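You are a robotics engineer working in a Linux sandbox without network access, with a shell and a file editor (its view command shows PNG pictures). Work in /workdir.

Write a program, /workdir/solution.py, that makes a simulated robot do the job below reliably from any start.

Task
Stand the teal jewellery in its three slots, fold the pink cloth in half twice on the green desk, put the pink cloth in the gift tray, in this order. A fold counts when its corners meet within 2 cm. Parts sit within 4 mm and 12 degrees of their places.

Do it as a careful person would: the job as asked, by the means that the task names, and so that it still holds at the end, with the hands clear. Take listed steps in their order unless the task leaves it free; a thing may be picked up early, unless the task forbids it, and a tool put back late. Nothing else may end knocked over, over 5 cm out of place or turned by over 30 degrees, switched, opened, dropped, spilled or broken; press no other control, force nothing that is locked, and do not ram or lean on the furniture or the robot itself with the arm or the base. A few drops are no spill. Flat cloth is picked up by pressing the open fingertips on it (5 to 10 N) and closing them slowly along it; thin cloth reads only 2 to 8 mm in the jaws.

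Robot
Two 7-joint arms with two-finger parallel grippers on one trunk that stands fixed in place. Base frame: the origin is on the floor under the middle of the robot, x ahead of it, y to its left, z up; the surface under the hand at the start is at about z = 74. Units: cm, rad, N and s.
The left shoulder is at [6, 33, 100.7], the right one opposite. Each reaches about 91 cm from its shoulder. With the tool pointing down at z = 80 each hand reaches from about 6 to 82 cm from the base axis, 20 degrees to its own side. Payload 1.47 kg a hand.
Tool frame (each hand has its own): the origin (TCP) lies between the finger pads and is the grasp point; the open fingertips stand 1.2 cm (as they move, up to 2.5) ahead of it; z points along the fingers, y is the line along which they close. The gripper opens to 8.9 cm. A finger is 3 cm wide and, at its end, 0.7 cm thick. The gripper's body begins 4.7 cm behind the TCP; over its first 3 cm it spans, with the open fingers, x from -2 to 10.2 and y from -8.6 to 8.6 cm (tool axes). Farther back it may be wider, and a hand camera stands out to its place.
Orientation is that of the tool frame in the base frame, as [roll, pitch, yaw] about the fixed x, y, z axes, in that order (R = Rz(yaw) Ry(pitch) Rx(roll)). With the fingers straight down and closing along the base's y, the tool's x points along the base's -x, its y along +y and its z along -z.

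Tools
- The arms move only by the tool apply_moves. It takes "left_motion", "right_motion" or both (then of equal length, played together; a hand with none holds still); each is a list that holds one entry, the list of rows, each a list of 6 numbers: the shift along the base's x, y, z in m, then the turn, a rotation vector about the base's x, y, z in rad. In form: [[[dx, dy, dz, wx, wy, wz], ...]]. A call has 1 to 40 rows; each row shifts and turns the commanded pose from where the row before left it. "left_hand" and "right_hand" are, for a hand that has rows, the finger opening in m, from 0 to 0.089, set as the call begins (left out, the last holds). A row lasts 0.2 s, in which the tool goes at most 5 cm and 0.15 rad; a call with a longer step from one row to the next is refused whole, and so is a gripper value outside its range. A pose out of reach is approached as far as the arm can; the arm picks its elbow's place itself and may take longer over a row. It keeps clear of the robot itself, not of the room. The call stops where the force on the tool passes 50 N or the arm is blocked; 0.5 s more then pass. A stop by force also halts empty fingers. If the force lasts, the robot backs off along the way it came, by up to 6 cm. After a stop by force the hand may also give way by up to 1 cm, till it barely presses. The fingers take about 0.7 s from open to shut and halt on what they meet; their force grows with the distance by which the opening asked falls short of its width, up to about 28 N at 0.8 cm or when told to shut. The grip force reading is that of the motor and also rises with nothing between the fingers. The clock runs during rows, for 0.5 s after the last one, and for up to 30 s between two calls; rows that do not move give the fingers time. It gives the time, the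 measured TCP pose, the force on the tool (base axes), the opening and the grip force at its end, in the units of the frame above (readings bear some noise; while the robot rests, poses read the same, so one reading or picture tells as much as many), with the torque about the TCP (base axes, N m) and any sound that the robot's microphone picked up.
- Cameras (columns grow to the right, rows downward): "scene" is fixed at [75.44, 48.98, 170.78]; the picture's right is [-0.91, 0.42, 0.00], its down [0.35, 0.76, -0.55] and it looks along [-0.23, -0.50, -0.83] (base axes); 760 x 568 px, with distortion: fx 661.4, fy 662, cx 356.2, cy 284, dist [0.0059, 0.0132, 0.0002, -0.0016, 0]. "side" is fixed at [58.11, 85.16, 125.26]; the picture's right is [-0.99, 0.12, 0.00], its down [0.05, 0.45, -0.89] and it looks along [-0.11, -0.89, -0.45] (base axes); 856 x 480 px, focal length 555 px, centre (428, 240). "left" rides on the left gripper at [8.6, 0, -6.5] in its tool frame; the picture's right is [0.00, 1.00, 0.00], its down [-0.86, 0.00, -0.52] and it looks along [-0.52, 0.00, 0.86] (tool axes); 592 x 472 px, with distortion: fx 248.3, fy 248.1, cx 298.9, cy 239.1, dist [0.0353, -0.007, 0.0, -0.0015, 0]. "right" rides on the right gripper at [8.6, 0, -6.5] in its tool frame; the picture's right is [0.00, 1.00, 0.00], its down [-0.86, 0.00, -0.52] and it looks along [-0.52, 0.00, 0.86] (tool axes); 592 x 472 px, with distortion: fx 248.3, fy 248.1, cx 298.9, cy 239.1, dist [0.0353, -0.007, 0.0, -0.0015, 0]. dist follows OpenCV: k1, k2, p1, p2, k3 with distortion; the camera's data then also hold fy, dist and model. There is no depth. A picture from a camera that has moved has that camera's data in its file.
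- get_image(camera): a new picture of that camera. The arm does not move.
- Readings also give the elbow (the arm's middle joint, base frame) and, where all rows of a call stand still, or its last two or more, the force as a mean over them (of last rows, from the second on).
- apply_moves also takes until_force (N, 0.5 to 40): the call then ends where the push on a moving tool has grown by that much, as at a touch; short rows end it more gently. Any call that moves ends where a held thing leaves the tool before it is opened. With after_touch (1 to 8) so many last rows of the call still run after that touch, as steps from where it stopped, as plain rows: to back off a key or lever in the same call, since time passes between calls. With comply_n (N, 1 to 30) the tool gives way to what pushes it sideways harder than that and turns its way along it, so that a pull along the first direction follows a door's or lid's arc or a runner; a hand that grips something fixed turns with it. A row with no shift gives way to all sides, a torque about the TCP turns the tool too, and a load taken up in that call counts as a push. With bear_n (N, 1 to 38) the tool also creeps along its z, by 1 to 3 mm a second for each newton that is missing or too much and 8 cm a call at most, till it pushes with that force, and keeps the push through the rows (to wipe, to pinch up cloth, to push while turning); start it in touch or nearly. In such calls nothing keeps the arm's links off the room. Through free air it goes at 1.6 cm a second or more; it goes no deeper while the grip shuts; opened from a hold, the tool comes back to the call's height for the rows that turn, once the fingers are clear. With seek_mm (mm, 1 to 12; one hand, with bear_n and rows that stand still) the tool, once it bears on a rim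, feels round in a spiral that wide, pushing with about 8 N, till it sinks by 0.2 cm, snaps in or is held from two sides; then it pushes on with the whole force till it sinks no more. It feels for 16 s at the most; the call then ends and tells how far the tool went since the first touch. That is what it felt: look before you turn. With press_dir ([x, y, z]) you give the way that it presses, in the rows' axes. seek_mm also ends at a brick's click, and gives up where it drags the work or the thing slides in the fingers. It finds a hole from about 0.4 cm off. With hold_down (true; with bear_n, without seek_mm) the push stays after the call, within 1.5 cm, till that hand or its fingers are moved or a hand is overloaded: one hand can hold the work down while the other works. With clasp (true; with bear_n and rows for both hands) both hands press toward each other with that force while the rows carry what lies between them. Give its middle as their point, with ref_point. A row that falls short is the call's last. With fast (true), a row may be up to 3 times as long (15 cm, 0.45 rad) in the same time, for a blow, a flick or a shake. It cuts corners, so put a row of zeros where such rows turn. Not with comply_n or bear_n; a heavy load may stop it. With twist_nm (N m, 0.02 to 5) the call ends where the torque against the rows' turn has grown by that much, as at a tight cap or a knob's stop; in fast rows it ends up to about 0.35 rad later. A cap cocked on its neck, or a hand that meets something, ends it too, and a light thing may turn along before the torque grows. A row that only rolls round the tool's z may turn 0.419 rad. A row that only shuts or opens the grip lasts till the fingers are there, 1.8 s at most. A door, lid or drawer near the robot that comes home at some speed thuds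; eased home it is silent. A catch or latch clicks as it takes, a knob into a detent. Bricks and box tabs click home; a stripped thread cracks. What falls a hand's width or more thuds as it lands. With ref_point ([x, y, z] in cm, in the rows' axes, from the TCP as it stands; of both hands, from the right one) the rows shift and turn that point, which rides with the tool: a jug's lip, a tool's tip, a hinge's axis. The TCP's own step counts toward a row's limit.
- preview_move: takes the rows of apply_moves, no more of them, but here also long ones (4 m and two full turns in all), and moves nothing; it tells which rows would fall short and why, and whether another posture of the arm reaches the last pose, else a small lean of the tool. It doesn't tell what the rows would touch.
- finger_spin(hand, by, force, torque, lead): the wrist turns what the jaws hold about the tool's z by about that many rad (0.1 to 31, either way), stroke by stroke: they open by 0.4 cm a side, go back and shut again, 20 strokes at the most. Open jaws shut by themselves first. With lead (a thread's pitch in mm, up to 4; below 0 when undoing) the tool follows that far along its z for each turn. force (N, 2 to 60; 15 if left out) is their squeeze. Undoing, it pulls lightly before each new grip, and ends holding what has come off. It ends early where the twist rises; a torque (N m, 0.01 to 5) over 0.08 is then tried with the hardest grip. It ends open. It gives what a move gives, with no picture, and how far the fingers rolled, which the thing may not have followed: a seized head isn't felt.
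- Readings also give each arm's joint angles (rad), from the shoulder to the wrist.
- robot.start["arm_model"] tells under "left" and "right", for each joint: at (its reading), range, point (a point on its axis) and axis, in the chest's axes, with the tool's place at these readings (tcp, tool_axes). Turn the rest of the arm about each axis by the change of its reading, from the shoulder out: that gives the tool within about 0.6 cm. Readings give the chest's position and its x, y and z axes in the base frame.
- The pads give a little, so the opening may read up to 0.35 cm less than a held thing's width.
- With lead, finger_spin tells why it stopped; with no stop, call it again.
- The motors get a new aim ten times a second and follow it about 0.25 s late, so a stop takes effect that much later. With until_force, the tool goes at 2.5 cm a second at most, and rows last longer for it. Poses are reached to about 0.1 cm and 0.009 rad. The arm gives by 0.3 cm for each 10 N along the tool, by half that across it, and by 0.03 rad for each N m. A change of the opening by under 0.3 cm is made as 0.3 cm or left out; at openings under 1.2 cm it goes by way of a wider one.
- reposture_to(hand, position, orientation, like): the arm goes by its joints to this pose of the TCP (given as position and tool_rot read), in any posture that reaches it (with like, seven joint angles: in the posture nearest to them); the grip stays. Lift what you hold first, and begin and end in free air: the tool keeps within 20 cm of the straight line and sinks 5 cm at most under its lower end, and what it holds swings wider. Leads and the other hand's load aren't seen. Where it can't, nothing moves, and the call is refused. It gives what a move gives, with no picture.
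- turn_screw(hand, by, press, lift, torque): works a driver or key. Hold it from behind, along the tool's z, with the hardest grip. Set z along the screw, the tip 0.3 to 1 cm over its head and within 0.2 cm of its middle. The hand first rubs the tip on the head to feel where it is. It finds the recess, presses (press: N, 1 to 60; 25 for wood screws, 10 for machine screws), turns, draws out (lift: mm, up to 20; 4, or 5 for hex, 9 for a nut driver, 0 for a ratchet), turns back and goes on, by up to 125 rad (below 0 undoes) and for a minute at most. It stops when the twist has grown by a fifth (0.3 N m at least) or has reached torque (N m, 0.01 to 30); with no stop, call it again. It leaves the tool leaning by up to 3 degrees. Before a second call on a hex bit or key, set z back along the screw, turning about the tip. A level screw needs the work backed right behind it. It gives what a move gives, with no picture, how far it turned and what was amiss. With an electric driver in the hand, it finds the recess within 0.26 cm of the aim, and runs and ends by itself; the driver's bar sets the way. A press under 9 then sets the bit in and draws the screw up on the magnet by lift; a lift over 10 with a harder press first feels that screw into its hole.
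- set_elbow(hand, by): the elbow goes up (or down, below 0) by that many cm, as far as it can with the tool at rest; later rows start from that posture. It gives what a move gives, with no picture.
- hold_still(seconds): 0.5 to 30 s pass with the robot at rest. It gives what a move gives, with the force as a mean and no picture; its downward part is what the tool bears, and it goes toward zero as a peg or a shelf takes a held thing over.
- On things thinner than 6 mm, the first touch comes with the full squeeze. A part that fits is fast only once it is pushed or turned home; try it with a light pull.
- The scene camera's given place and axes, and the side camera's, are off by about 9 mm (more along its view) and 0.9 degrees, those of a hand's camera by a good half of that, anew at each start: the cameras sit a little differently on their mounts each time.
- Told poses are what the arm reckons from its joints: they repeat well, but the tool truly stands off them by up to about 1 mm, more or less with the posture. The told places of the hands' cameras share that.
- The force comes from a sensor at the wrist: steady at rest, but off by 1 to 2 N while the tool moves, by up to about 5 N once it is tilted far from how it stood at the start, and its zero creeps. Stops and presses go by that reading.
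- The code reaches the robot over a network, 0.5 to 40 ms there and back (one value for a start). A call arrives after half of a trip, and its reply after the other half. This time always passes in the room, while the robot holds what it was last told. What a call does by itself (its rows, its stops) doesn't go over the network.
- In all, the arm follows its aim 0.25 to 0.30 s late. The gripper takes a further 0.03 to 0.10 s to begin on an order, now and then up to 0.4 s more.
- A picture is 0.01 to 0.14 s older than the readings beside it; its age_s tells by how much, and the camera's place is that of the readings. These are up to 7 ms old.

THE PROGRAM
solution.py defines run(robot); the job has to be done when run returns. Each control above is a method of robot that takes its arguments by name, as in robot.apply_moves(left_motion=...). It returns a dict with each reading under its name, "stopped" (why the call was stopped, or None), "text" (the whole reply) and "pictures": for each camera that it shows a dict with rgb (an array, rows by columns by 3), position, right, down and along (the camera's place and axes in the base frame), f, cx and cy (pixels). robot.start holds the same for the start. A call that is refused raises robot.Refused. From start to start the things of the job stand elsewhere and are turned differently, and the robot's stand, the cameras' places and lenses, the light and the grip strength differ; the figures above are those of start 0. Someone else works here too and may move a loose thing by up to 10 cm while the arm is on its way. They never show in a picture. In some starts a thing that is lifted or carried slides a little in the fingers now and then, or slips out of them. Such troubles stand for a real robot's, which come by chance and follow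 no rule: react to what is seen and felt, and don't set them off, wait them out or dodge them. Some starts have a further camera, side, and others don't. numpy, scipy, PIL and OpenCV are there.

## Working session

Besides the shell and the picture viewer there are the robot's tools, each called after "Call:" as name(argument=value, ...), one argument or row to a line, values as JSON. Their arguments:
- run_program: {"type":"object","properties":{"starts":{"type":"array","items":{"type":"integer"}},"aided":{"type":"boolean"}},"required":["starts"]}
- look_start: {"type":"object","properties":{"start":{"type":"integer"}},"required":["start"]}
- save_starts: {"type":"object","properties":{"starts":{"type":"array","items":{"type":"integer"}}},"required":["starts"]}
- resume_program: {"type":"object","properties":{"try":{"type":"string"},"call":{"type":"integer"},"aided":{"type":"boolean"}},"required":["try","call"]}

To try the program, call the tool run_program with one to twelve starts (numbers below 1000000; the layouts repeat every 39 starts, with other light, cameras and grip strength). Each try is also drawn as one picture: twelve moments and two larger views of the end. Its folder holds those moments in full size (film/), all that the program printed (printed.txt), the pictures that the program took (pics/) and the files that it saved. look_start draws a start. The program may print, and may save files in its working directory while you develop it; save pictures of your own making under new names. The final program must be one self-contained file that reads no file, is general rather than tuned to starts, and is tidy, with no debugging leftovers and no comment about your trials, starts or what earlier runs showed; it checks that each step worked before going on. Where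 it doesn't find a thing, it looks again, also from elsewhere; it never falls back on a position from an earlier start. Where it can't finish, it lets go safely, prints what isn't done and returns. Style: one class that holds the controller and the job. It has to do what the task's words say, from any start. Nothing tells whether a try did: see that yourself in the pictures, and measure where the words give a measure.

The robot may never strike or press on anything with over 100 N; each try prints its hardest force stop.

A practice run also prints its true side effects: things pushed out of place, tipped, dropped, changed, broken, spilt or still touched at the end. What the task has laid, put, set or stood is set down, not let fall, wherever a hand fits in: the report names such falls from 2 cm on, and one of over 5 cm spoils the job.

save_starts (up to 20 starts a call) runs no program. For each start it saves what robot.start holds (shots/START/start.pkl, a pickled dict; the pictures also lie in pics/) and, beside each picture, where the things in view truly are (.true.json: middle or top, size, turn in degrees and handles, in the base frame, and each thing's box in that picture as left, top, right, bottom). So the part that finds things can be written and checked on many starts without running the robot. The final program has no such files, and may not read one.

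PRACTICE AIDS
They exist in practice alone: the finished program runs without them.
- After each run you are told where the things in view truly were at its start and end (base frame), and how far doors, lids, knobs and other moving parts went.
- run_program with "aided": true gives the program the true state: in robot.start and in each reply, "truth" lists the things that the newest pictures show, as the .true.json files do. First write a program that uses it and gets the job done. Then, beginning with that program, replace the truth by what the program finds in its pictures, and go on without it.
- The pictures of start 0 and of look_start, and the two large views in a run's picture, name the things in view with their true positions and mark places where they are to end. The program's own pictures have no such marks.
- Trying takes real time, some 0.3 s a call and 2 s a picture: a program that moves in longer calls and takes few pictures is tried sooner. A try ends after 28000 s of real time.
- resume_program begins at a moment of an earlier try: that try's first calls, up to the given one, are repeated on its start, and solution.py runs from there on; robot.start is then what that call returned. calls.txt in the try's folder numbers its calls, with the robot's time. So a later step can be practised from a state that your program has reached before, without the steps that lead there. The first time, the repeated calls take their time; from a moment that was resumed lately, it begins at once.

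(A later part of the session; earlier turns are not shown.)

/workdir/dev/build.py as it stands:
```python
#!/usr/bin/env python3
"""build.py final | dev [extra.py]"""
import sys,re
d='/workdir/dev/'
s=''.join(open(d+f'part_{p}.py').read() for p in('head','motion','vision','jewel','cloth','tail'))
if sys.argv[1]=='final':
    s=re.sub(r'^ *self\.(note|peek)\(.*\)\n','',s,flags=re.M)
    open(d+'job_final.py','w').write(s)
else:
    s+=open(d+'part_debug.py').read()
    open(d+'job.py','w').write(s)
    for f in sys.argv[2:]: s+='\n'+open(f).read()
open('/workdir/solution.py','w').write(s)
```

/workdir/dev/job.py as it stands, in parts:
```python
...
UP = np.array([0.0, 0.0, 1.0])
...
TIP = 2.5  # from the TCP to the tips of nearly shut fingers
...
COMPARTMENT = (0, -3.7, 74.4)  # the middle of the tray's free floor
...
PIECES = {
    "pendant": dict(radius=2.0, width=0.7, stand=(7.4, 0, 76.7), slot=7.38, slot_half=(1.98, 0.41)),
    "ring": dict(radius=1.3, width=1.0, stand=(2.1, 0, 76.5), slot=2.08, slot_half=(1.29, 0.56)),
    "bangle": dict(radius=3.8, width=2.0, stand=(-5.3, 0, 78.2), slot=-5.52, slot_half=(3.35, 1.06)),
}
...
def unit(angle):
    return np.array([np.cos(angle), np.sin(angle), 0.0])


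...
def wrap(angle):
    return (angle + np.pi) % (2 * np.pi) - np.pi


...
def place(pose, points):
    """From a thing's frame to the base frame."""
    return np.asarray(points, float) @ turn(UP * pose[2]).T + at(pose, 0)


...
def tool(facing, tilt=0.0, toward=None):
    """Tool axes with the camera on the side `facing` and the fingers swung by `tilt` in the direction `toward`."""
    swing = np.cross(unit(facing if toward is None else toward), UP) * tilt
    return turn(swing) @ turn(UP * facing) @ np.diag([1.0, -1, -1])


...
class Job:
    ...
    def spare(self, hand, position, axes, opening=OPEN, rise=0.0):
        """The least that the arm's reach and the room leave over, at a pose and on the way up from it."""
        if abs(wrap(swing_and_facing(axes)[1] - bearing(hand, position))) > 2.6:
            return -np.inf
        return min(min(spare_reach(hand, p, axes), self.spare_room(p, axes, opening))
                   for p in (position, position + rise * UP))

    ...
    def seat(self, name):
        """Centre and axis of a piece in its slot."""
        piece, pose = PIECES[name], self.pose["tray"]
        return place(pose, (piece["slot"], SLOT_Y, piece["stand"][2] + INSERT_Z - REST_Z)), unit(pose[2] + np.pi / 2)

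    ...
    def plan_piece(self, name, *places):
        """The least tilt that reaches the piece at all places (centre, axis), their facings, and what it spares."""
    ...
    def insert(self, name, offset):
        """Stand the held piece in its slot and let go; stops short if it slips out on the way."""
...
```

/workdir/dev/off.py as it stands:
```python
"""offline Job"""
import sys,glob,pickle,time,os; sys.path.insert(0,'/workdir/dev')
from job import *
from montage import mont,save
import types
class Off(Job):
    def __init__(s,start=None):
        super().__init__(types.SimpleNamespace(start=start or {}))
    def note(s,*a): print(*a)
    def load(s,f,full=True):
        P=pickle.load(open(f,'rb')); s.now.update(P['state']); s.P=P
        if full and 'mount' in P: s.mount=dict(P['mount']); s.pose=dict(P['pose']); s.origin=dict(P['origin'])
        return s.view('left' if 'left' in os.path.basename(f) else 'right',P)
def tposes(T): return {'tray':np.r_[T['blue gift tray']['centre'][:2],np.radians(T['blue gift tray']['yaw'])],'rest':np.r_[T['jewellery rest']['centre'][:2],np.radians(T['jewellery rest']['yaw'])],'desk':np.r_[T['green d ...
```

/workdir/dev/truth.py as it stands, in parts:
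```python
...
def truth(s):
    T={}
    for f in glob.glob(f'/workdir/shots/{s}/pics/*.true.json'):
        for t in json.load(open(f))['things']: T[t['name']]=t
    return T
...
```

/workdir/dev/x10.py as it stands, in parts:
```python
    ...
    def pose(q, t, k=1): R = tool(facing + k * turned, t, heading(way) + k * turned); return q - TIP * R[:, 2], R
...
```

View /workdir/view/a.png

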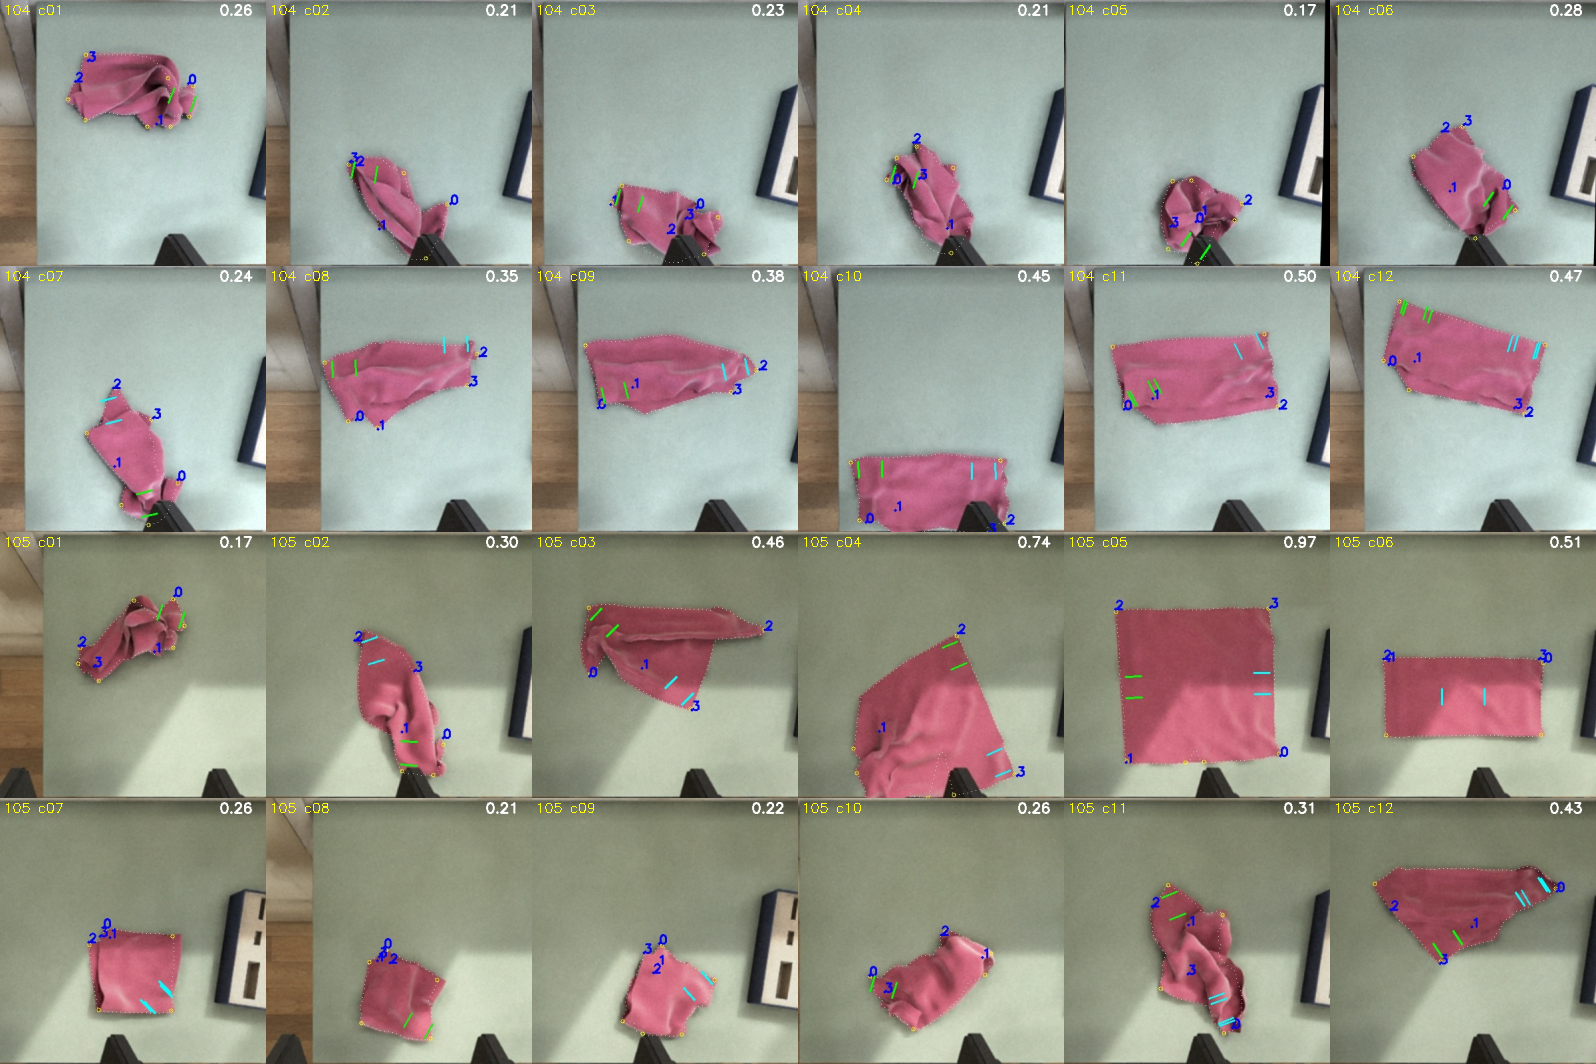

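```bash
cd /workdir; cat dev/part_jewel.py
```

```text
    # ------------------------------------------------------- seeing the pieces

    def stand(self, name, pose=None):
        """Centre and axis of a piece on the rest."""
        pose = self.pose["rest"] if pose is None else pose
        return place(pose, PIECES[name]["stand"]), unit(pose[2] + np.pi / 2)

    def seat(self, name):
        """Centre and axis of a piece in its slot."""
        piece, pose = PIECES[name], self.pose["tray"]
        return place(pose, (piece["slot"], SLOT_Y, piece["stand"][2] + INSERT_Z - REST_Z)), unit(pose[2] + np.pi / 2)

    def others(self, name):
        """Name, centre and axis of the other pieces."""
        return [(other, *(self.seat if other in self.seated else self.stand)(other))
                for other in PIECES if other != name]

    def rims(self, view, name, centre, axis):
        """The two rims of a piece in the picture."""
        piece, angles = PIECES[name], np.linspace(0, 2 * np.pi, 48, endpoint=False)[:, None]
        first = np.cross(axis, [0.6, 0.48, 0.64])
        first /= np.linalg.norm(first)
        rim = centre + piece["radius"] * (np.cos(angles) * first + np.sin(angles) * np.cross(axis, first))
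        return self.project(view, np.r_[rim - axis * piece["width"] / 2, rim + axis * piece["width"] / 2])

    def silhouette(self, view, name, centre, axis):
        mask, pixels = np.zeros(view["teal"].shape, np.uint8), self.rims(view, name, centre, axis)
        if (pixels > -999).all():
            cv2.fillConvexPoly(mask, cv2.convexHull(np.int32(pixels * 16)), 1, shift=4)
        return mask > 0

    def likeness(self, view, name, centre, axis):
        """How much of the piece's silhouette is teal, less what is teal just outside it."""
        shape = self.silhouette(view, name, centre, axis)
        border = grow(shape, 5) & ~grow(shape, 1)
        return (view["teal"][shape].sum() - view["teal"][border].sum()) / (shape.sum() + 1)

    def teal_blobs(self, view, name):
        """The pixels of each teal patch that is not one of the other pieces."""
        teal = view["teal"].copy()
        for other in self.others(name):
            teal &= ~grow(self.silhouette(view, *other), 4)
        count, labels = cv2.connectedComponents(grow(teal, 4).astype(np.uint8))
        blobs = [np.argwhere(teal & (labels == label))[:, ::-1] for label in range(1, count)]
        return [blob for blob in blobs if len(blob) > 25]

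    def fit_piece(self, views, name, near, shape, starts):
        """Fit `shape`, a function from parameters to centre and axis, to the teal patch nearest to a point."""
        compass = np.array([unit(a)[:2] for a in np.arange(24) * np.pi / 12]).T
        extents = []
        for view in views:
            spot = self.project(view, near)
            blobs = [b for b in self.teal_blobs(view, name) if np.linalg.norm(b - spot, axis=1).min() < 90]
            if not blobs:
                return None
            extents.append((max(blobs, key=len) @ compass).max(0) + 0.7)

        def misfits(x):
            return np.concatenate([(self.rims(view, name, *shape(x)) @ compass).max(0) - extent
                                   for view, extent in zip(views, extents)])

        rough = [least_squares(misfits, start, loss="soft_l1", max_nfev=30).x for start in starts]
        best = min((least_squares(misfits, x, loss="cauchy", max_nfev=30) for x in rough), key=lambda fit: fit.cost)
        self.note("fit", name, best.x, np.median(np.abs(best.fun)))
        return best.x if np.median(np.abs(best.fun)) < 2 else None

    def spot_stray(self, name, near):
        """Roughly where a piece lies that is neither held nor on the rest: looked for near a point, then all over."""
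        desk = self.pose["desk"]
        target = at(near, DESK_Z)
        poses = [("right", self.viewpoint("right", target, bearing("right", target), 24))]
        poses += [(hand, self.overview(hand, desk[1] + y)) for hand, y in (("right", -8), ("right", -30), ("left", 22))]
        for hand, goal in poses:
            if hand == "left":
                self.go_home("right")
            self.travel({hand: goal}, width=OPEN)
            view = self.picture(hand)
            grid = self.from_above(view, desk[:2] - DESK_HALF, desk[:2] + DESK_HALF, 0.4, DESK_Z + 1.5)[0].reshape(-1, 3)
            pixels = self.project(view, grid)
            for blob in sorted(self.teal_blobs(view, name), key=len, reverse=True):
                apart = np.linalg.norm(pixels - (blob.min(0) + blob.max(0)) / 2, axis=1)
                if apart.min() < 8:
                    return grid[np.argmin(apart)]
        raise RuntimeError(f"the {name} was not found")

    def find_stray(self, name, near):
        """Centre and axis of a stray piece, and the hand that looked at it."""
        def shape(x):
            return x[:3], np.cos(x[4]) * unit(x[3]) + np.sin(x[4]) * UP

        for _ in range(3):
            near = self.spot_stray(name, near)
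            hand = "left" if spare_reach("left", at(near, 84), tool(0)) > 2 else "right"
            self.go_home("right" if hand == "left" else "left")
            views = []
            for facing in bearing(hand, near) + np.array([-1.0, 1.0]):
                self.travel({hand: self.viewpoint(hand, near, facing, 14)}, width=OPEN)
                views.append(self.picture(hand))
            starts = [np.r_[near, yaw, rise] for yaw in np.arange(4) * np.pi / 4 for rise in (0, 1.3)]
            found = self.fit_piece(views, name, near, shape, starts)
            if found is not None:
                centre, axis = shape(found)
                return centre, axis * np.copysign(1, axis[2]), hand
        raise RuntimeError(f"how the {name} lies could not be made out")

    # ------------------------------------------------------- moving the pieces

    def holds(self, hand, width):
        return abs(self.opening(hand) - width + 0.1) < 0.3

    def take(self, hand, position, axes, width, opening):
        """Come down over a thing of that width, grip it and lift it a little; the pose it was gripped at, or None."""
        self.travel({hand: (position + 3.5 * UP, axes)}, width=opening)
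        self.go(hand, (position, axes), step=0.5, until_force=3)
        gripped = self.position(hand), self.axes(hand)
        if self.arrived(hand, position, 0.45):
            self.grip([hand], max(width - 0.8, 0))
        self.shift(hand, 2.5 * UP, step=1.25)
        if self.holds(hand, width) and self.now[hand + "_gripper_force"] > 6:
            return gripped
        self.shift(hand, 6 * UP, width=opening)
        return None

    def face_pose(self, name, centre, facing, tilt):
        """The tool pose that takes a standing piece by its faces, no deeper than its slot will allow."""
        piece, axes = PIECES[name], tool(facing, tilt)
        clear = REST_Z + 0.45 - piece["stand"][2] + FINGER * np.sin(abs(tilt))
        return centre - (TIP + max(piece["radius"] - 2, clear / np.cos(tilt))) * axes[:, 2], axes

    def plan_piece(self, name, *places):
        """The least tilt that reaches the piece at all places (centre, axis), their facings, and what it spares."""
        def best(centre, axis, tilt):
            return max((min(self.spare("right", *self.face_pose(name, centre, facing, tilt), opening, 3), 3),
                        np.cos(facing - bearing("right", centre)), facing)
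                       for facing in heading(axis) + np.array([1, -1]) * np.pi / 2)

        opening, plans = PIECES[name]["width"] + 2.4, []
        for tilt in np.radians(np.arange(0, 21 if name == "ring" else 36, 5)):
            spares, _, facings = zip(*(best(*place_, tilt) for place_ in places))
            plans.append((tilt, facings, min(*spares, 1.0)))
        return max(plans, key=lambda plan: plan[2])

    def look_closely(self, thing, position, axes, back, height, **options):
        """Hover near a tool pose and refine the thing's pose; the picture, or None if the thing has moved."""
        hover = position - back * axes[:, 0] - height * axes[:, 2]
        self.travel({"right": (hover, axes)}, height=position[2] + 4, **options)
        self.call("hold_still", seconds=0.5)
        view = self.picture("right")
        pose = self.fit(view, thing, self.pose[thing], (0.6, 0.3, 0.15))
        if pose is None:
            return None
        self.pose[thing] = pose
        return view

    def on_rest(self, name):
        """Look whether the piece stands on the rest, and where the rest is now."""
        for _ in range(3):
            tilt, facings, _ = self.plan_piece(name, self.stand(name), self.seat(name))
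            pose = self.face_pose(name, self.stand(name)[0], facings[0], tilt)
            view = self.look_closely("rest", *pose, 1, 10, width=PIECES[name]["width"] + 2.4)
            if view is not None and self.likeness(view, name, *self.stand(name)) > 0.4:
                return True
            before = self.pose["rest"]
            self.locate("rest", "right")
            if view is not None and np.linalg.norm(self.pose["rest"] - before) < 0.5:
                break
        return False

    def take_by_faces(self, name, centre, axis):
        """Take a standing piece; its centre in the tool frame, or None."""
        tilt, facings, _ = self.plan_piece(name, (centre, axis), self.seat(name))
        width = PIECES[name]["width"]
        position, axes = self.face_pose(name, centre, facings[0], tilt)
        opening = next((o for o in width + np.array([2.4, 1.4]) if self.headroom(name, position, axes, o) > 0), width + 0.7)
        gripped = self.take("right", position, axes, width, opening)
        return gripped and (centre - gripped[0]) @ gripped[1] * [1, 0, 1]

    def ground(self, name, points, margin=0.15):
        """The height of what stands on the desk within a margin of these points, apart from the named piece."""
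        tray, heights = self.pose["tray"], np.full(len(points), DESK_Z)
        heights[gap_to_box(self.pose["rest"], REST_HALF, points) < margin] = REST_Z
        heights[gap_to_box(tray, TRAY_HALF, points) < margin] = RIM_Z
        inside = gap_to_box(tray, np.array(TRAY_HALF) - 0.4 - margin, points) == 0
        heights[inside] = np.where(unplace(tray, points[inside])[:, 1] > 6.15 - margin, INSERT_Z, COMPARTMENT[2])
        for other, centre, axis in self.others(name):
            radius, width = PIECES[other]["radius"], PIECES[other]["width"]
            heights[gap_to_box((*centre[:2], heading(axis)), (width / 2, radius), points) < margin] = centre[2] + radius
        return heights

    def headroom(self, name, position, axes, opening):
        """How far the tips of the opened fingers stay above what stands round a piece."""
        tips = [(x, side * (opening / 2 + y), tip_at(opening))
                for x in np.linspace(-FINGER, FINGER, 9) for y in (0, 0.4, 0.8) for side in (-1, 1)]
        tips = position + np.array(tips) @ axes.T
        return (tips[:, 2] - self.ground(name, tips)).min()

    def take_across(self, hand, name, centre, axis):
        """Take a piece across its diameter, sticking out at the side; its centre in the tool frame, or None."""
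        radius, width = PIECES[name]["radius"], PIECES[name]["width"]
        opening, options = min(2 * radius + 1.4, OPEN), []
        low = centre[2] - max(width / 2 - 0.15, 0.3 if axis[2] < 0.95 else 0)
        for facing in heading(axis) + np.radians(np.arange(0, 360, 10 if axis[2] > 0.95 else 180)):
            for tilt in np.radians([0, 15, 30]):
                axes = tool(facing, tilt)
                tips = at(centre + (1.1 if radius < FINGER else 0.5) * unit(facing), low + FINGER * np.sin(tilt) / 2)
                position = tips - tip_at(2 * radius) * axes[:, 2]
                spare = self.spare(hand, position, axes, opening, 4)
                options.append((min(spare, 1), min(self.headroom(name, position, axes, opening), -0.1), -tilt,
                                np.cos(facing - bearing(hand, centre)), facing, position))
        _, _, tilt, _, facing, position = max(options, key=lambda option: option[:4])
        gripped = self.take(hand, position, tool(facing, -tilt), 2 * radius, opening)
        return gripped and (centre - gripped[0]) @ gripped[1] * [1, 0, 1]

    def set_down(self, hand, name):
        """Lay the held piece on a free part of the desk that both hands reach; where it was laid."""
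        desk = self.pose["desk"]
        spots = np.mgrid[-20:-10:2.0, -20:35:2.0, 0:1].reshape(3, -1).T + at(desk, 82)
        room = np.minimum(gap_to_box(self.pose["tray"], TRAY_HALF, spots), gap_to_box(self.pose["rest"], REST_HALF, spots))
        spot = max(zip(spots, room), key=lambda s: min(s[1], *(spare_reach(h, s[0], tool(0)) + 3 for h in SIDE)))[0]
        self.travel({hand: (spot, tool(bearing(hand, spot)))}, height=86)
        self.go(hand, (at(spot, DESK_Z), None), step=0.5, until_force=2)
        self.grip([hand], min(self.opening(hand) + 1.5, OPEN))
        self.shift(hand, 9 * UP)
        return spot

    def hand_over(self, name, offset):
        """Pass a piece that the left hand holds across to the right hand, by its faces; its centre there, or None."""
        radius, width = PIECES[name]["radius"], PIECES[name]["width"]
        middle = np.array([max(self.pose["desk"][0] - 11, 44), 0, 87.5])
        giving, taking = tool(np.pi / 2, -np.pi / 4), tool(0, np.pi / 4, np.pi / 2)
        taken = np.array([0, 0, TIP + max(radius - 2, 0.6)])
        self.travel({"right": (middle - taking @ (taken + [0, 0, 9]), taking)}, width=width + 2)
        self.travel({"left": (middle - giving @ offset, giving)})
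        if self.holds("left", 2 * radius):
            goal = self.position("left") + self.axes("left") @ offset - taking @ taken
            self.go("right", (goal - 2 * taking[:, 2], taking))
            self.go("right", (goal, taking), step=0.3, until_force=3)
            self.grip(["right"], max(width - 0.8, 0))
        passed = self.holds("right", width)
        if passed:
            self.grip(["left"], min(2 * radius + 1.5, OPEN), rows=2)
        else:
            self.grip(["right"], width + 2)
        self.move({hand: [(self.position(hand) + [0, SIDE[hand] * 8, 1], None)] for hand in SIDE})
        if self.holds("left", 2 * radius):
            self.go_home("right")
            self.set_down("left", name)
        self.go_home("left")
        return taken if passed else None

    def take_stray(self, name, near):
        """Get a stray piece into the right hand, by its faces; its centre in the tool frame, or None."""
        centre, axis, hand = self.find_stray(name, near)
        self.note("stray", name, centre, axis, hand)
        if axis[2] < 0.55:
            self.go_home("left")
            return self.take_by_faces(name, centre, axis)
        offset = self.take_across(hand, name, centre, axis)
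        if offset is not None and hand == "left" and self.axes(hand)[:, 2] @ -axis > 0.97:
            return self.hand_over(name, offset)
        if offset is not None:
            self.set_down(hand, name)
        self.go_home("left")
        return None

    def feel_into_slot(self, name, home, axes):
        """Lower the held piece at and beside its slot till it sinks in; true if it does.

        The piece may have slid in the fingers, so its depth is measured from the highest touch.
        """
        centre, axis = self.seat(name)
        width, depth = PIECES[name]["width"], INSERT_Z - centre[2] + PIECES[name]["radius"]
        level = home[2] + depth
        self.go("right", (at(home, level + 4), axes), (at(home, level + 1.6), axes), step=3)
        for aside in (0, 0.07, -0.07, 0.7, 0, 0.07, -0.07, 0.14, -0.14, 0.21, -0.21):
            self.go("right", (at(home + aside * axis, self.position("right")[2]), axes), step=0.5)
            self.go("right", (at(home + aside * axis, home[2] - 0.8), axes), step=0.25, until_force=5)
            self.note("touch", aside, self.position("right") - home, self.force("right"))
            if not self.holds("right", width):
                return False
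            if self.position("right")[2] < level - 0.45 * depth:
                return True
            level = max(level, self.position("right")[2])
            self.shift("right", (depth + 0.4) * UP, step=1)
        return False

    def insert(self, name, offset):
        """Stand the held piece in its slot and let go; stops short if it slips out on the way."""
        width, tilt = PIECES[name]["width"], np.arccos(min(-self.axes("right")[2, 2], 1))
        if tilt > np.radians(37) or self.plan_piece(name, self.seat(name))[0] > tilt:
            tilt = self.plan_piece(name, self.seat(name))[0]
        for along in (0, 0, 0.6, -0.6):
            centre, axis = self.seat(name)
            facing = max(heading(axis) + np.array([1, -1]) * np.pi / 2, key=lambda facing: (
                min(self.spare("right", centre - tool(facing, tilt) @ offset, tool(facing, tilt), width, 3), 3),
                np.cos(facing - bearing("right", centre))))
            view = self.look_closely("tray", centre - tool(facing, tilt) @ offset, tool(facing, tilt), 4, 8)
            if not self.holds("right", width):
                return
            if view is None:
                self.locate("tray", "right")
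                continue
            centre, axis = self.seat(name)
            axes = tool(nearest_facing(axis, facing), tilt)
            if self.feel_into_slot(name, centre + along * np.cross(axis, UP) - axes @ offset, axes):
                self.grip(["right"], width + 2)
            if not self.holds("right", width):
                self.shift("right", 4 * UP, step=2)
                return
        self.set_down("right", name)

    def in_slot(self, name):
        """Look whether the piece stands in its slot."""
        tilt, facings, _ = self.plan_piece(name, self.seat(name))
        for _ in range(2):
            view = self.look_closely("tray", *self.face_pose(name, self.seat(name)[0], facings[0], tilt), 4, 9)
            if view is not None:
                self.note("in slot", name, self.likeness(view, name, *self.seat(name)))
                return self.likeness(view, name, *self.seat(name)) > 0.55
            self.locate("tray", "right")
        return False

    def stand_piece(self, name):
        """Bring a piece from the rest to its slot, and from wherever it gets to if it slips."""
        left_rest = False
        for _ in range(10):
            centre, axis = self.seat(name)
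            pull = max(range(12), key=lambda pull: self.plan_piece(name, (centre - pull * unit(0), axis))[2])
            near = self.position("right") if left_rest else self.stand(name)[0]
            if pull and not left_rest:
                self.relocate("tray", self.pose["tray"] - [pull + 1, 0, 0], 0.1)
            if not left_rest and self.on_rest(name):
                offset = self.take_by_faces(name, *self.stand(name))
            else:
                offset, left_rest = self.take_stray(name, near), True
            if offset is not None:
                left_rest = True
                self.insert(name, offset)
                near = self.position("right")
                if np.linalg.norm((near - self.seat(name)[0])[:2]) < 7 and self.in_slot(name):
                    return self.seated.append(name)
        raise RuntimeError(f"the {name} could not be brought to its slot")

    def stand_jewellery(self):
        self.go_home("left")
        for name in PIECES:
            self.stand_piece(name)

    # --------------------------------------------------- making room on the desk

    def plan_hold(self, name, goal):
        """The best hold for bringing a thing to a goal pose: a function from pose to tool pose, and what it spares."""
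        def hold(point, facing, tilt):
            def tool_pose(pose):
                axes = tool(pose[2] + facing, tilt)
                return place(pose, point) + FINGER * np.sin(tilt) * UP - (TIP - 0.2) * axes[:, 2], axes

            return tool_pose, min(2.0, *(self.spare("right", *tool_pose(pose), min(thickness + 3.5, OPEN), 8)
                                         for pose in (self.pose[name], goal)))

        thickness, holds = HOLDS[name]
        return max((hold(point, facing, tilt) for tilt in np.radians([0, 10, 20, 30]) for point, facing in holds),
                   key=lambda option: option[1])

    def relocate(self, name, goal, lift):
        """Take hold of the rest or the tray and bring it to the goal pose, `lift` above the desk."""
        thickness = HOLDS[name][0]
        for _ in range(4):
            self.grip(["right"], min(thickness + 3.5, OPEN), rows=1)
            if self.look_closely(name, *self.plan_hold(name, goal)[0](self.pose[name]), 1, 12) is None:
                self.locate(name, "right")
                continue
            tool_pose = self.plan_hold(name, goal)[0]
            (start, start_axes), (end, end_axes) = tool_pose(self.pose[name]), tool_pose(goal)
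            self.travel({"right": (start + 3 * UP, start_axes)})
            if self.go("right", (start, start_axes), step=0.5, until_force=4):
                self.grip(["right"], max(thickness - 1, 0))
                self.go("right", (start + lift * UP, start_axes), (end + lift * UP, end_axes),
                        (end + min(lift, 0.8) * UP, end_axes), step=2.5 if lift > 0.5 else 0.7)
                self.go("right", (end - 0.4 * UP, end_axes), step=0.3, until_force=4)
                self.grip(["right"], min(thickness + 3.5, OPEN))
            self.shift("right", 8 * UP, step=2.5)
            self.pose[name] = goal
            self.locate(name, "right")
            error = self.pose[name] - goal
            self.note("relocated", name, error)
            if np.linalg.norm(error[:2]) < 1.5 and abs(np.sin(error[2])) < 0.15:
                return
        raise RuntimeError(f"the {name} could not be moved")

    def lift_between(self, start, goal):
        """How high the rest has to be carried on the straight way between two poses."""
        body = [(x, y, 0) for x in (-10.5, -5, 0, 5, 10.5) for y in (-3, 3)]
        swept = np.array([place(pose, body) for pose in np.linspace(start, goal, 12)])
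        if min(np.linalg.norm(swept - at(self.seat(name)[0], 0), axis=-1).min() for name in PIECES) < 9:
            return 10.0
        return 4.5 if gap_to_box(self.pose["tray"], TRAY_HALF, swept).min() < 1.5 else 1.5

    def park_rest(self):
        """Set the empty rest aside, so that the desk's left part is free for the cloth."""
        desk, tray, rest = (self.pose[name] for name in ("desk", "tray", "rest"))
        body = [(x, y, 0) for x in (-10.5, -5, 0, 5, 10.5) for y in (-3, 3)]
        options = []
        for yaw in rest[2] + np.radians(np.arange(-90, 91, 15)):
            centres = np.mgrid[-22:12:1.5, -42:10:1.5, 0:1].reshape(3, -1).T + at(desk, 0)
            points = centres[:, None] + place((0, 0, yaw), body)
            free = self.on_desk(points, 1).all(1) & (gap_to_box(tray, TRAY_HALF, points).min(1) > 3)
            free &= np.linalg.norm(centres - at(self.seat("bangle")[0], 0), axis=1) > 13
            for centre, reach_left in zip(centres[free], points[free, :, 1].max(1)):
                cost = 3 * max(reach_left - desk[1] + 5, 0) + np.linalg.norm(centre[:2] - rest[:2]) / 5
                options.append((cost + abs(yaw - rest[2]), np.r_[centre[:2], yaw]))
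        options = sorted(options, key=lambda option: option[0])[:300]
        options.sort(key=lambda option: option[0] + 1.5 * self.lift_between(rest, option[1]))
        for _, goal in options:
            if self.plan_hold("rest", goal)[1] > 1:
                self.origin["rest"] = rest
                return self.relocate("rest", goal, self.lift_between(rest, goal))
        raise RuntimeError("there is no room to set the rest aside")

    def put_back(self):
        goal = self.origin["rest"]
        self.relocate("rest", goal, self.lift_between(self.pose["rest"], goal))
```

```bash
cd /workdir; cat dev/t_pack.py; sed -n 1,40p dev/lib.py; tail -22 runs/041_start113/log.txt | cut -c1-200; grep mount runs/041_start113/log.txt | cut -c1-500
```

```text
import sys; sys.path.insert(0,'/workdir/dev')
from off import *; from truth import *
for s in range(39):
    j=Off(); j.pose=tposes(truth(s)); j.seated=list(PIECES)
    pull=0
    for n in PIECES:
        c,a=j.seat(n); pull=max(pull,max(range(12), key=lambda pull: j.plan_piece(n,(c-pull*unit(0),a))[2]))
    o=[]
    for ac in(np.pi/2,-np.pi/2):
        m,P,w=j.plan_packing(ac); o.append(f'{m:5.2f} way {w[0]:4.1f} tilts {[int(round(np.degrees(np.arccos(min(1,-R[2,2]))))) for p,R in P]}')
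    print(s,j.pose['desk'][0].round()-25,j.pose['tray'][:2].round(),int(np.degrees(j.pose['tray'][2])),'pull',pull,max(o))
import numpy as np, pickle, time, os, cv2
from scipy.spatial.transform import Rotation as Rot
from kin import Arm, rot
np.set_printoptions(precision=2,suppress=True,linewidth=160)
FLIP=np.diag([1.,-1,-1]); Z=np.array([0,0,1.])
SH={'left':np.array([6,33,100.7]),'right':np.array([6,-33,100.7])}
rad=np.radians
def wrap(a): return (a+np.pi)%(2*np.pi)-np.pi
def U(a): return np.array([np.cos(a),np.sin(a),0.])
def tool(phi,tilt=0.,toward=0.):
    return rot(np.cross(U(toward),Z),tilt)@rot(Z,phi)@FLIP
def split(R):
    ax=np.cross(-Z,R[:,2]); n=np.linalg.norm(ax); sw=ax/n*np.arctan2(n,-R[2,2]) if n>1e-9 else np.zeros(3)
    x=Rot.from_rotvec(-sw).apply(R[:,0]); return sw,np.arctan2(x[1],x[0])
def az(h,p): return np.arctan2(p[1]-SH[h][1],p[0]-SH[h][0])
class J:
    def __init__(s,r):
        s.r=r; s.last=dict(r.start); s.n=0; s.T={}
        s.arm={h:Arm(r.start,h) for h in SH} if 'arm_model' in r.start else pickle.load(open('/workdir/dev/arms.pkl','rb'))
        s.note(r.start)
    def note(s,o):
        s.last.update(o)
        if o.get('truth'): s.T.update({t['name']:t for t in o['truth']})
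        return o
    def p(s,h): return np.array(s.last[h+'_position'])
    def R(s,h): return Rot.from_euler('xyz',s.last[h+'_tool_rot']).as_matrix()
    def q(s,h): return np.array(s.last[h+'_joint angles'])
    quiet=False
    def log(s,tag,hs):
        if s.quiet: return
        o=s.last
        for h in hs: print(f"{o['clock']:6.1f} {tag} {h}",s.p(h),'F',o[h+'_ft_force'],'w',o[h+'_gripper_width'],o[h+'_gripper_force'],'q',s.q(h),(o['stopped'] or '')[:60],[l for l in o['text'].split('\n') if 'reach' in l or 'sound' in l or 'heard' in l])
    def repost(s,h,p,R):
        q,e=s.arm[h].ik(np.array(p,float),R,[(-1 if h=='left' else 1)*az(h,p),0.3,0,1.6,0,1.2,0])
        s.note(s.r.reposture_to(hand=h,position=list(map(float,p)),orientation=list(Rot.from_matrix(R).as_euler('xyz')),like=list(q))); s.log('repost',[h])
    def go(s,v=4.,w=None,n=None,rv=0.13,**k):
        """go(left=[(p,R),..],right=...)"""
        paths={h:k.pop(h) for h in list(k) if h in SH}
        paths={h:(P if isinstance(P,list) else [P]) for h,P in paths.items()}
        keys={}
    260.3 #130 apply r n40 [ 69.94   5.36 106.89] F [ 0.1  2.2 -0.1] w 0.2 8.2 q [ 0.66  0.52 -0.18  1.3   0.22  0.72  0.39] stopped in row 31 (right hand): the force on the tool changed by as mu
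 260.3 #130 span 29.27 [ 0.5 -2.2  0.1] [ 0.1  2.2 -0.1]
Traceback (most recent call last):
  File "solution.py", line 1459, in run
    try: MAIN(job)
         ~~~~^^^^^
  File "solution.py", line 1466, in MAIN
    try: j.fold_and_pack()
         ~~~~~~~~~~~~~~~^^
  File "solution.py", line 1350, in fold_and_pack
    folds, held = 0, self.spread(outline, held)
                     ~~~~~~~~~~~^^^^^^^^^^^^^^^
  File "solution.py", line 1234, in spread
    self.spread_by_two(outline.mean(0))
    ~~~~~~~~~~~~~~~~~~^^^^^^^^^^^^^^^^^
  File "solution.py", line 1223, in spread_by_two
    self.lay_out(grips(span), path, end)
    ~~~~~~~~~~~~^^^^^^^^^^^^^^^^^^^^^^^^
  File "solution.py", line 1176, in lay_out
    raise RuntimeError("there is no room to spread the cloth")
RuntimeError: there is no room to spread the cloth
 260.3 #130 real 645.57
  21.1 #13 mount {'left': array([ 0.05,  0.43, -0.02, -0.  ,  0.  ,  0.01]), 'right': array([ 0.15,  0.16,  0.56, -0.  , -0.  ,  0.02])} {'desk': array([69.83, -6.35, -0.01]), 'rest': array([57.65, 18.51,  5.2 ]), 'tray': array([ 71.66, -16.58,   0.36])}
```

```bash
cd /workdir; python3 dev/build.py dev; cat dev/off.py dev/truth.py; cat > dev/t_pack.py <<'EOF'
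import sys; sys.path.insert(0,'/workdir/dev')
from off import *; from truth import *
for s in range(39):
    j=Off(); j.pose=tposes(truth(s)); j.seated=list(PIECES)
    pull=0
    for n in PIECES:
        c,a=j.seat(n); pull=max(pull,max(range(12), key=lambda pull: j.plan_piece(n,(c-pull*unit(0),a))[2]))
    tray=j.pose['tray']; o=[]
    for way in (tray[2],tray[2]+np.pi):
      for ac in(np.pi/2,-np.pi/2):
        R=tool(way+ac,np.radians(25),way+np.pi)
        pts=[place(tray,COMPARTMENT)+g*unit(way)+h*UP for g,h in((-12,15),(-3,7),(5,1),(8,1),(8,9))]
        o.append((round(min(j.spare('right',p-TIP*R[:,2],R,2.3) for p in pts),1),int(np.degrees(wrap(way))),int(np.degrees(ac))))
    print(s,j.pose['desk'][0].round()-25,(j.pose['desk'][1]+44.7).round(),j.pose['tray'][:2].round(),int(np.degrees(j.pose['tray'][2])),'pull',pull,max(o))
EOF
python3 dev/t_pack.py | sed 's/np.float64//g'
```

```text
"""offline Job"""
import sys,glob,pickle,time,os; sys.path.insert(0,'/workdir/dev')
from job import *
from montage import mont,save
import types
class Off(Job):
    def __init__(s,start=None):
        super().__init__(types.SimpleNamespace(start=start or {}))
    def note(s,*a): print(*a)
    def load(s,f,full=True):
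        P=pickle.load(open(f,'rb')); s.now.update(P['state']); s.P=P
        if full and 'mount' in P: s.mount=dict(P['mount']); s.pose=dict(P['pose']); s.origin=dict(P['origin'])
        return s.view('left' if 'left' in os.path.basename(f) else 'right',P)
def tposes(T): return {'tray':np.r_[T['blue gift tray']['centre'][:2],np.radians(T['blue gift tray']['yaw'])],'rest':np.r_[T['jewellery rest']['centre'][:2],np.radians(T['jewellery rest']['yaw'])],'desk':np.r_[T['green desk']['top'][:2],0]}
import json,glob,pickle,numpy as np
def truth(s):
    T={}
    for f in glob.glob(f'/workdir/shots/{s}/pics/*.true.json'):
        for t in json.load(open(f))['things']: T[t['name']]=t
    return T
def start(s): return pickle.load(open(f'/workdir/shots/{s}/start.pkl','rb'))
0 40.0 38.0 [ 66. -38.] -33 pull 0 ((5.6), 147, 90)
1 40.0 34.0 [ 66. -24.] -151 pull 0 ((4.6), -151, 90)
2 35.0 38.0 [ 58. -38.] 175 pull 0 ((4.7), 175, 90)
3 30.0 34.0 [ 50. -32.] -14 pull 0 ((1.8), -13, 90)
4 30.0 29.0 [ 56. -32.] 21 pull 0 ((1.3), -158, 90)
5 40.0 24.0 [ 66. -60.] 92 pull 0 ((1.6), 91, -90)
6 40.0 38.0 [ 68. -20.] 155 pull 0 ((-1.5), 155, 90)
7 35.0 38.0 [ 59. -28.] 28 pull 0 ((3.4), -152, 90)
8 35.0 38.0 [ 60. -36.] -46 pull 0 ((8.5), 134, 90)
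9 50.0 44.0 [ 74. -28.] 50 pull 0 ((0.1), -130, 90)
10 35.0 24.0 [ 54. -30.] -178 pull 0 ((2.8), -178, 90)
11 25.0 38.0 [ 53. -25.] -137 pull 0 ((4.2), -137, -90)
12 35.0 38.0 [ 63. -35.] 7 pull 0 ((-0.8), -173, 90)
13 50.0 38.0 [ 66. -39.] 0 pull 0 ((9.9), -180, 90)
14 40.0 34.0 [ 68. -22.] -48 pull 3 ((2.8), 131, -90)
15 30.0 38.0 [ 58. -25.] -89 pull 2 ((8.3), 90, -90)
16 30.0 34.0 [ 56. -21.] 147 pull 0 ((1.2), 147, 90)
17 35.0 38.0 [ 57. -36.] 78 pull 0 ((4.6), -102, 90)
18 40.0 38.0 [ 64. -19.] -112 pull 0 ((9.4), -112, 90)
19 35.0 29.0 [ 60. -41.] -141 pull 0 ((7.4), -141, -90)
20 35.0 38.0 [ 55. -28.] 153 pull 0 ((6.9), 153, 90)
21 35.0 38.0 [ 56. -30.] 59 pull 0 ((5.0), -121, 90)
22 50.0 34.0 [ 73. -28.] 76 pull 0 ((0.7), -104, 90)
23 35.0 38.0 [ 60. -21.] 90 pull 0 ((3.7), 90, -90)
24 35.0 29.0 [ 60. -40.] 18 pull 0 ((1.3), -162, 90)
25 30.0 24.0 [ 54. -45.] 107 pull 0 ((1.9), 107, -90)
26 30.0 38.0 [ 50. -18.] -14 pull 0 ((2.8), 166, 90)
27 25.0 38.0 [ 45. -28.] -8 pull 0 ((1.7), -8, 90)
28 35.0 29.0 [ 61. -23.] -87 pull 1 ((9.8), 93, -90)
29 35.0 38.0 [ 59. -27.] -165 pull 0 ((4.8), -165, 90)
30 30.0 38.0 [ 50. -29.] -149 pull 0 ((4.6), 31, 90)
31 35.0 34.0 [ 56. -37.] -7 pull 0 ((5.1), 173, 90)
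32 40.0 34.0 [ 67. -30.] 136 pull 0 ((1.1), 136, 90)
33 35.0 38.0 [ 59. -23.] -121 pull 0 ((12.7), -121, -90)
34 40.0 29.0 [ 60. -36.] -45 pull 0 ((12.9), 135, 90)
35 45.0 38.0 [ 72. -16.] 21 pull 0 ((0.0), -158, 90)
36 40.0 38.0 [ 66. -25.] 135 pull 0 ((0.5), 135, -90)
37 40.0 34.0 [ 61. -24.] -18 pull 0 ((7.7), 162, 90)
38 25.0 29.0 [ 50. -45.] 74 pull 0 ((2.0), -106, 90)
```

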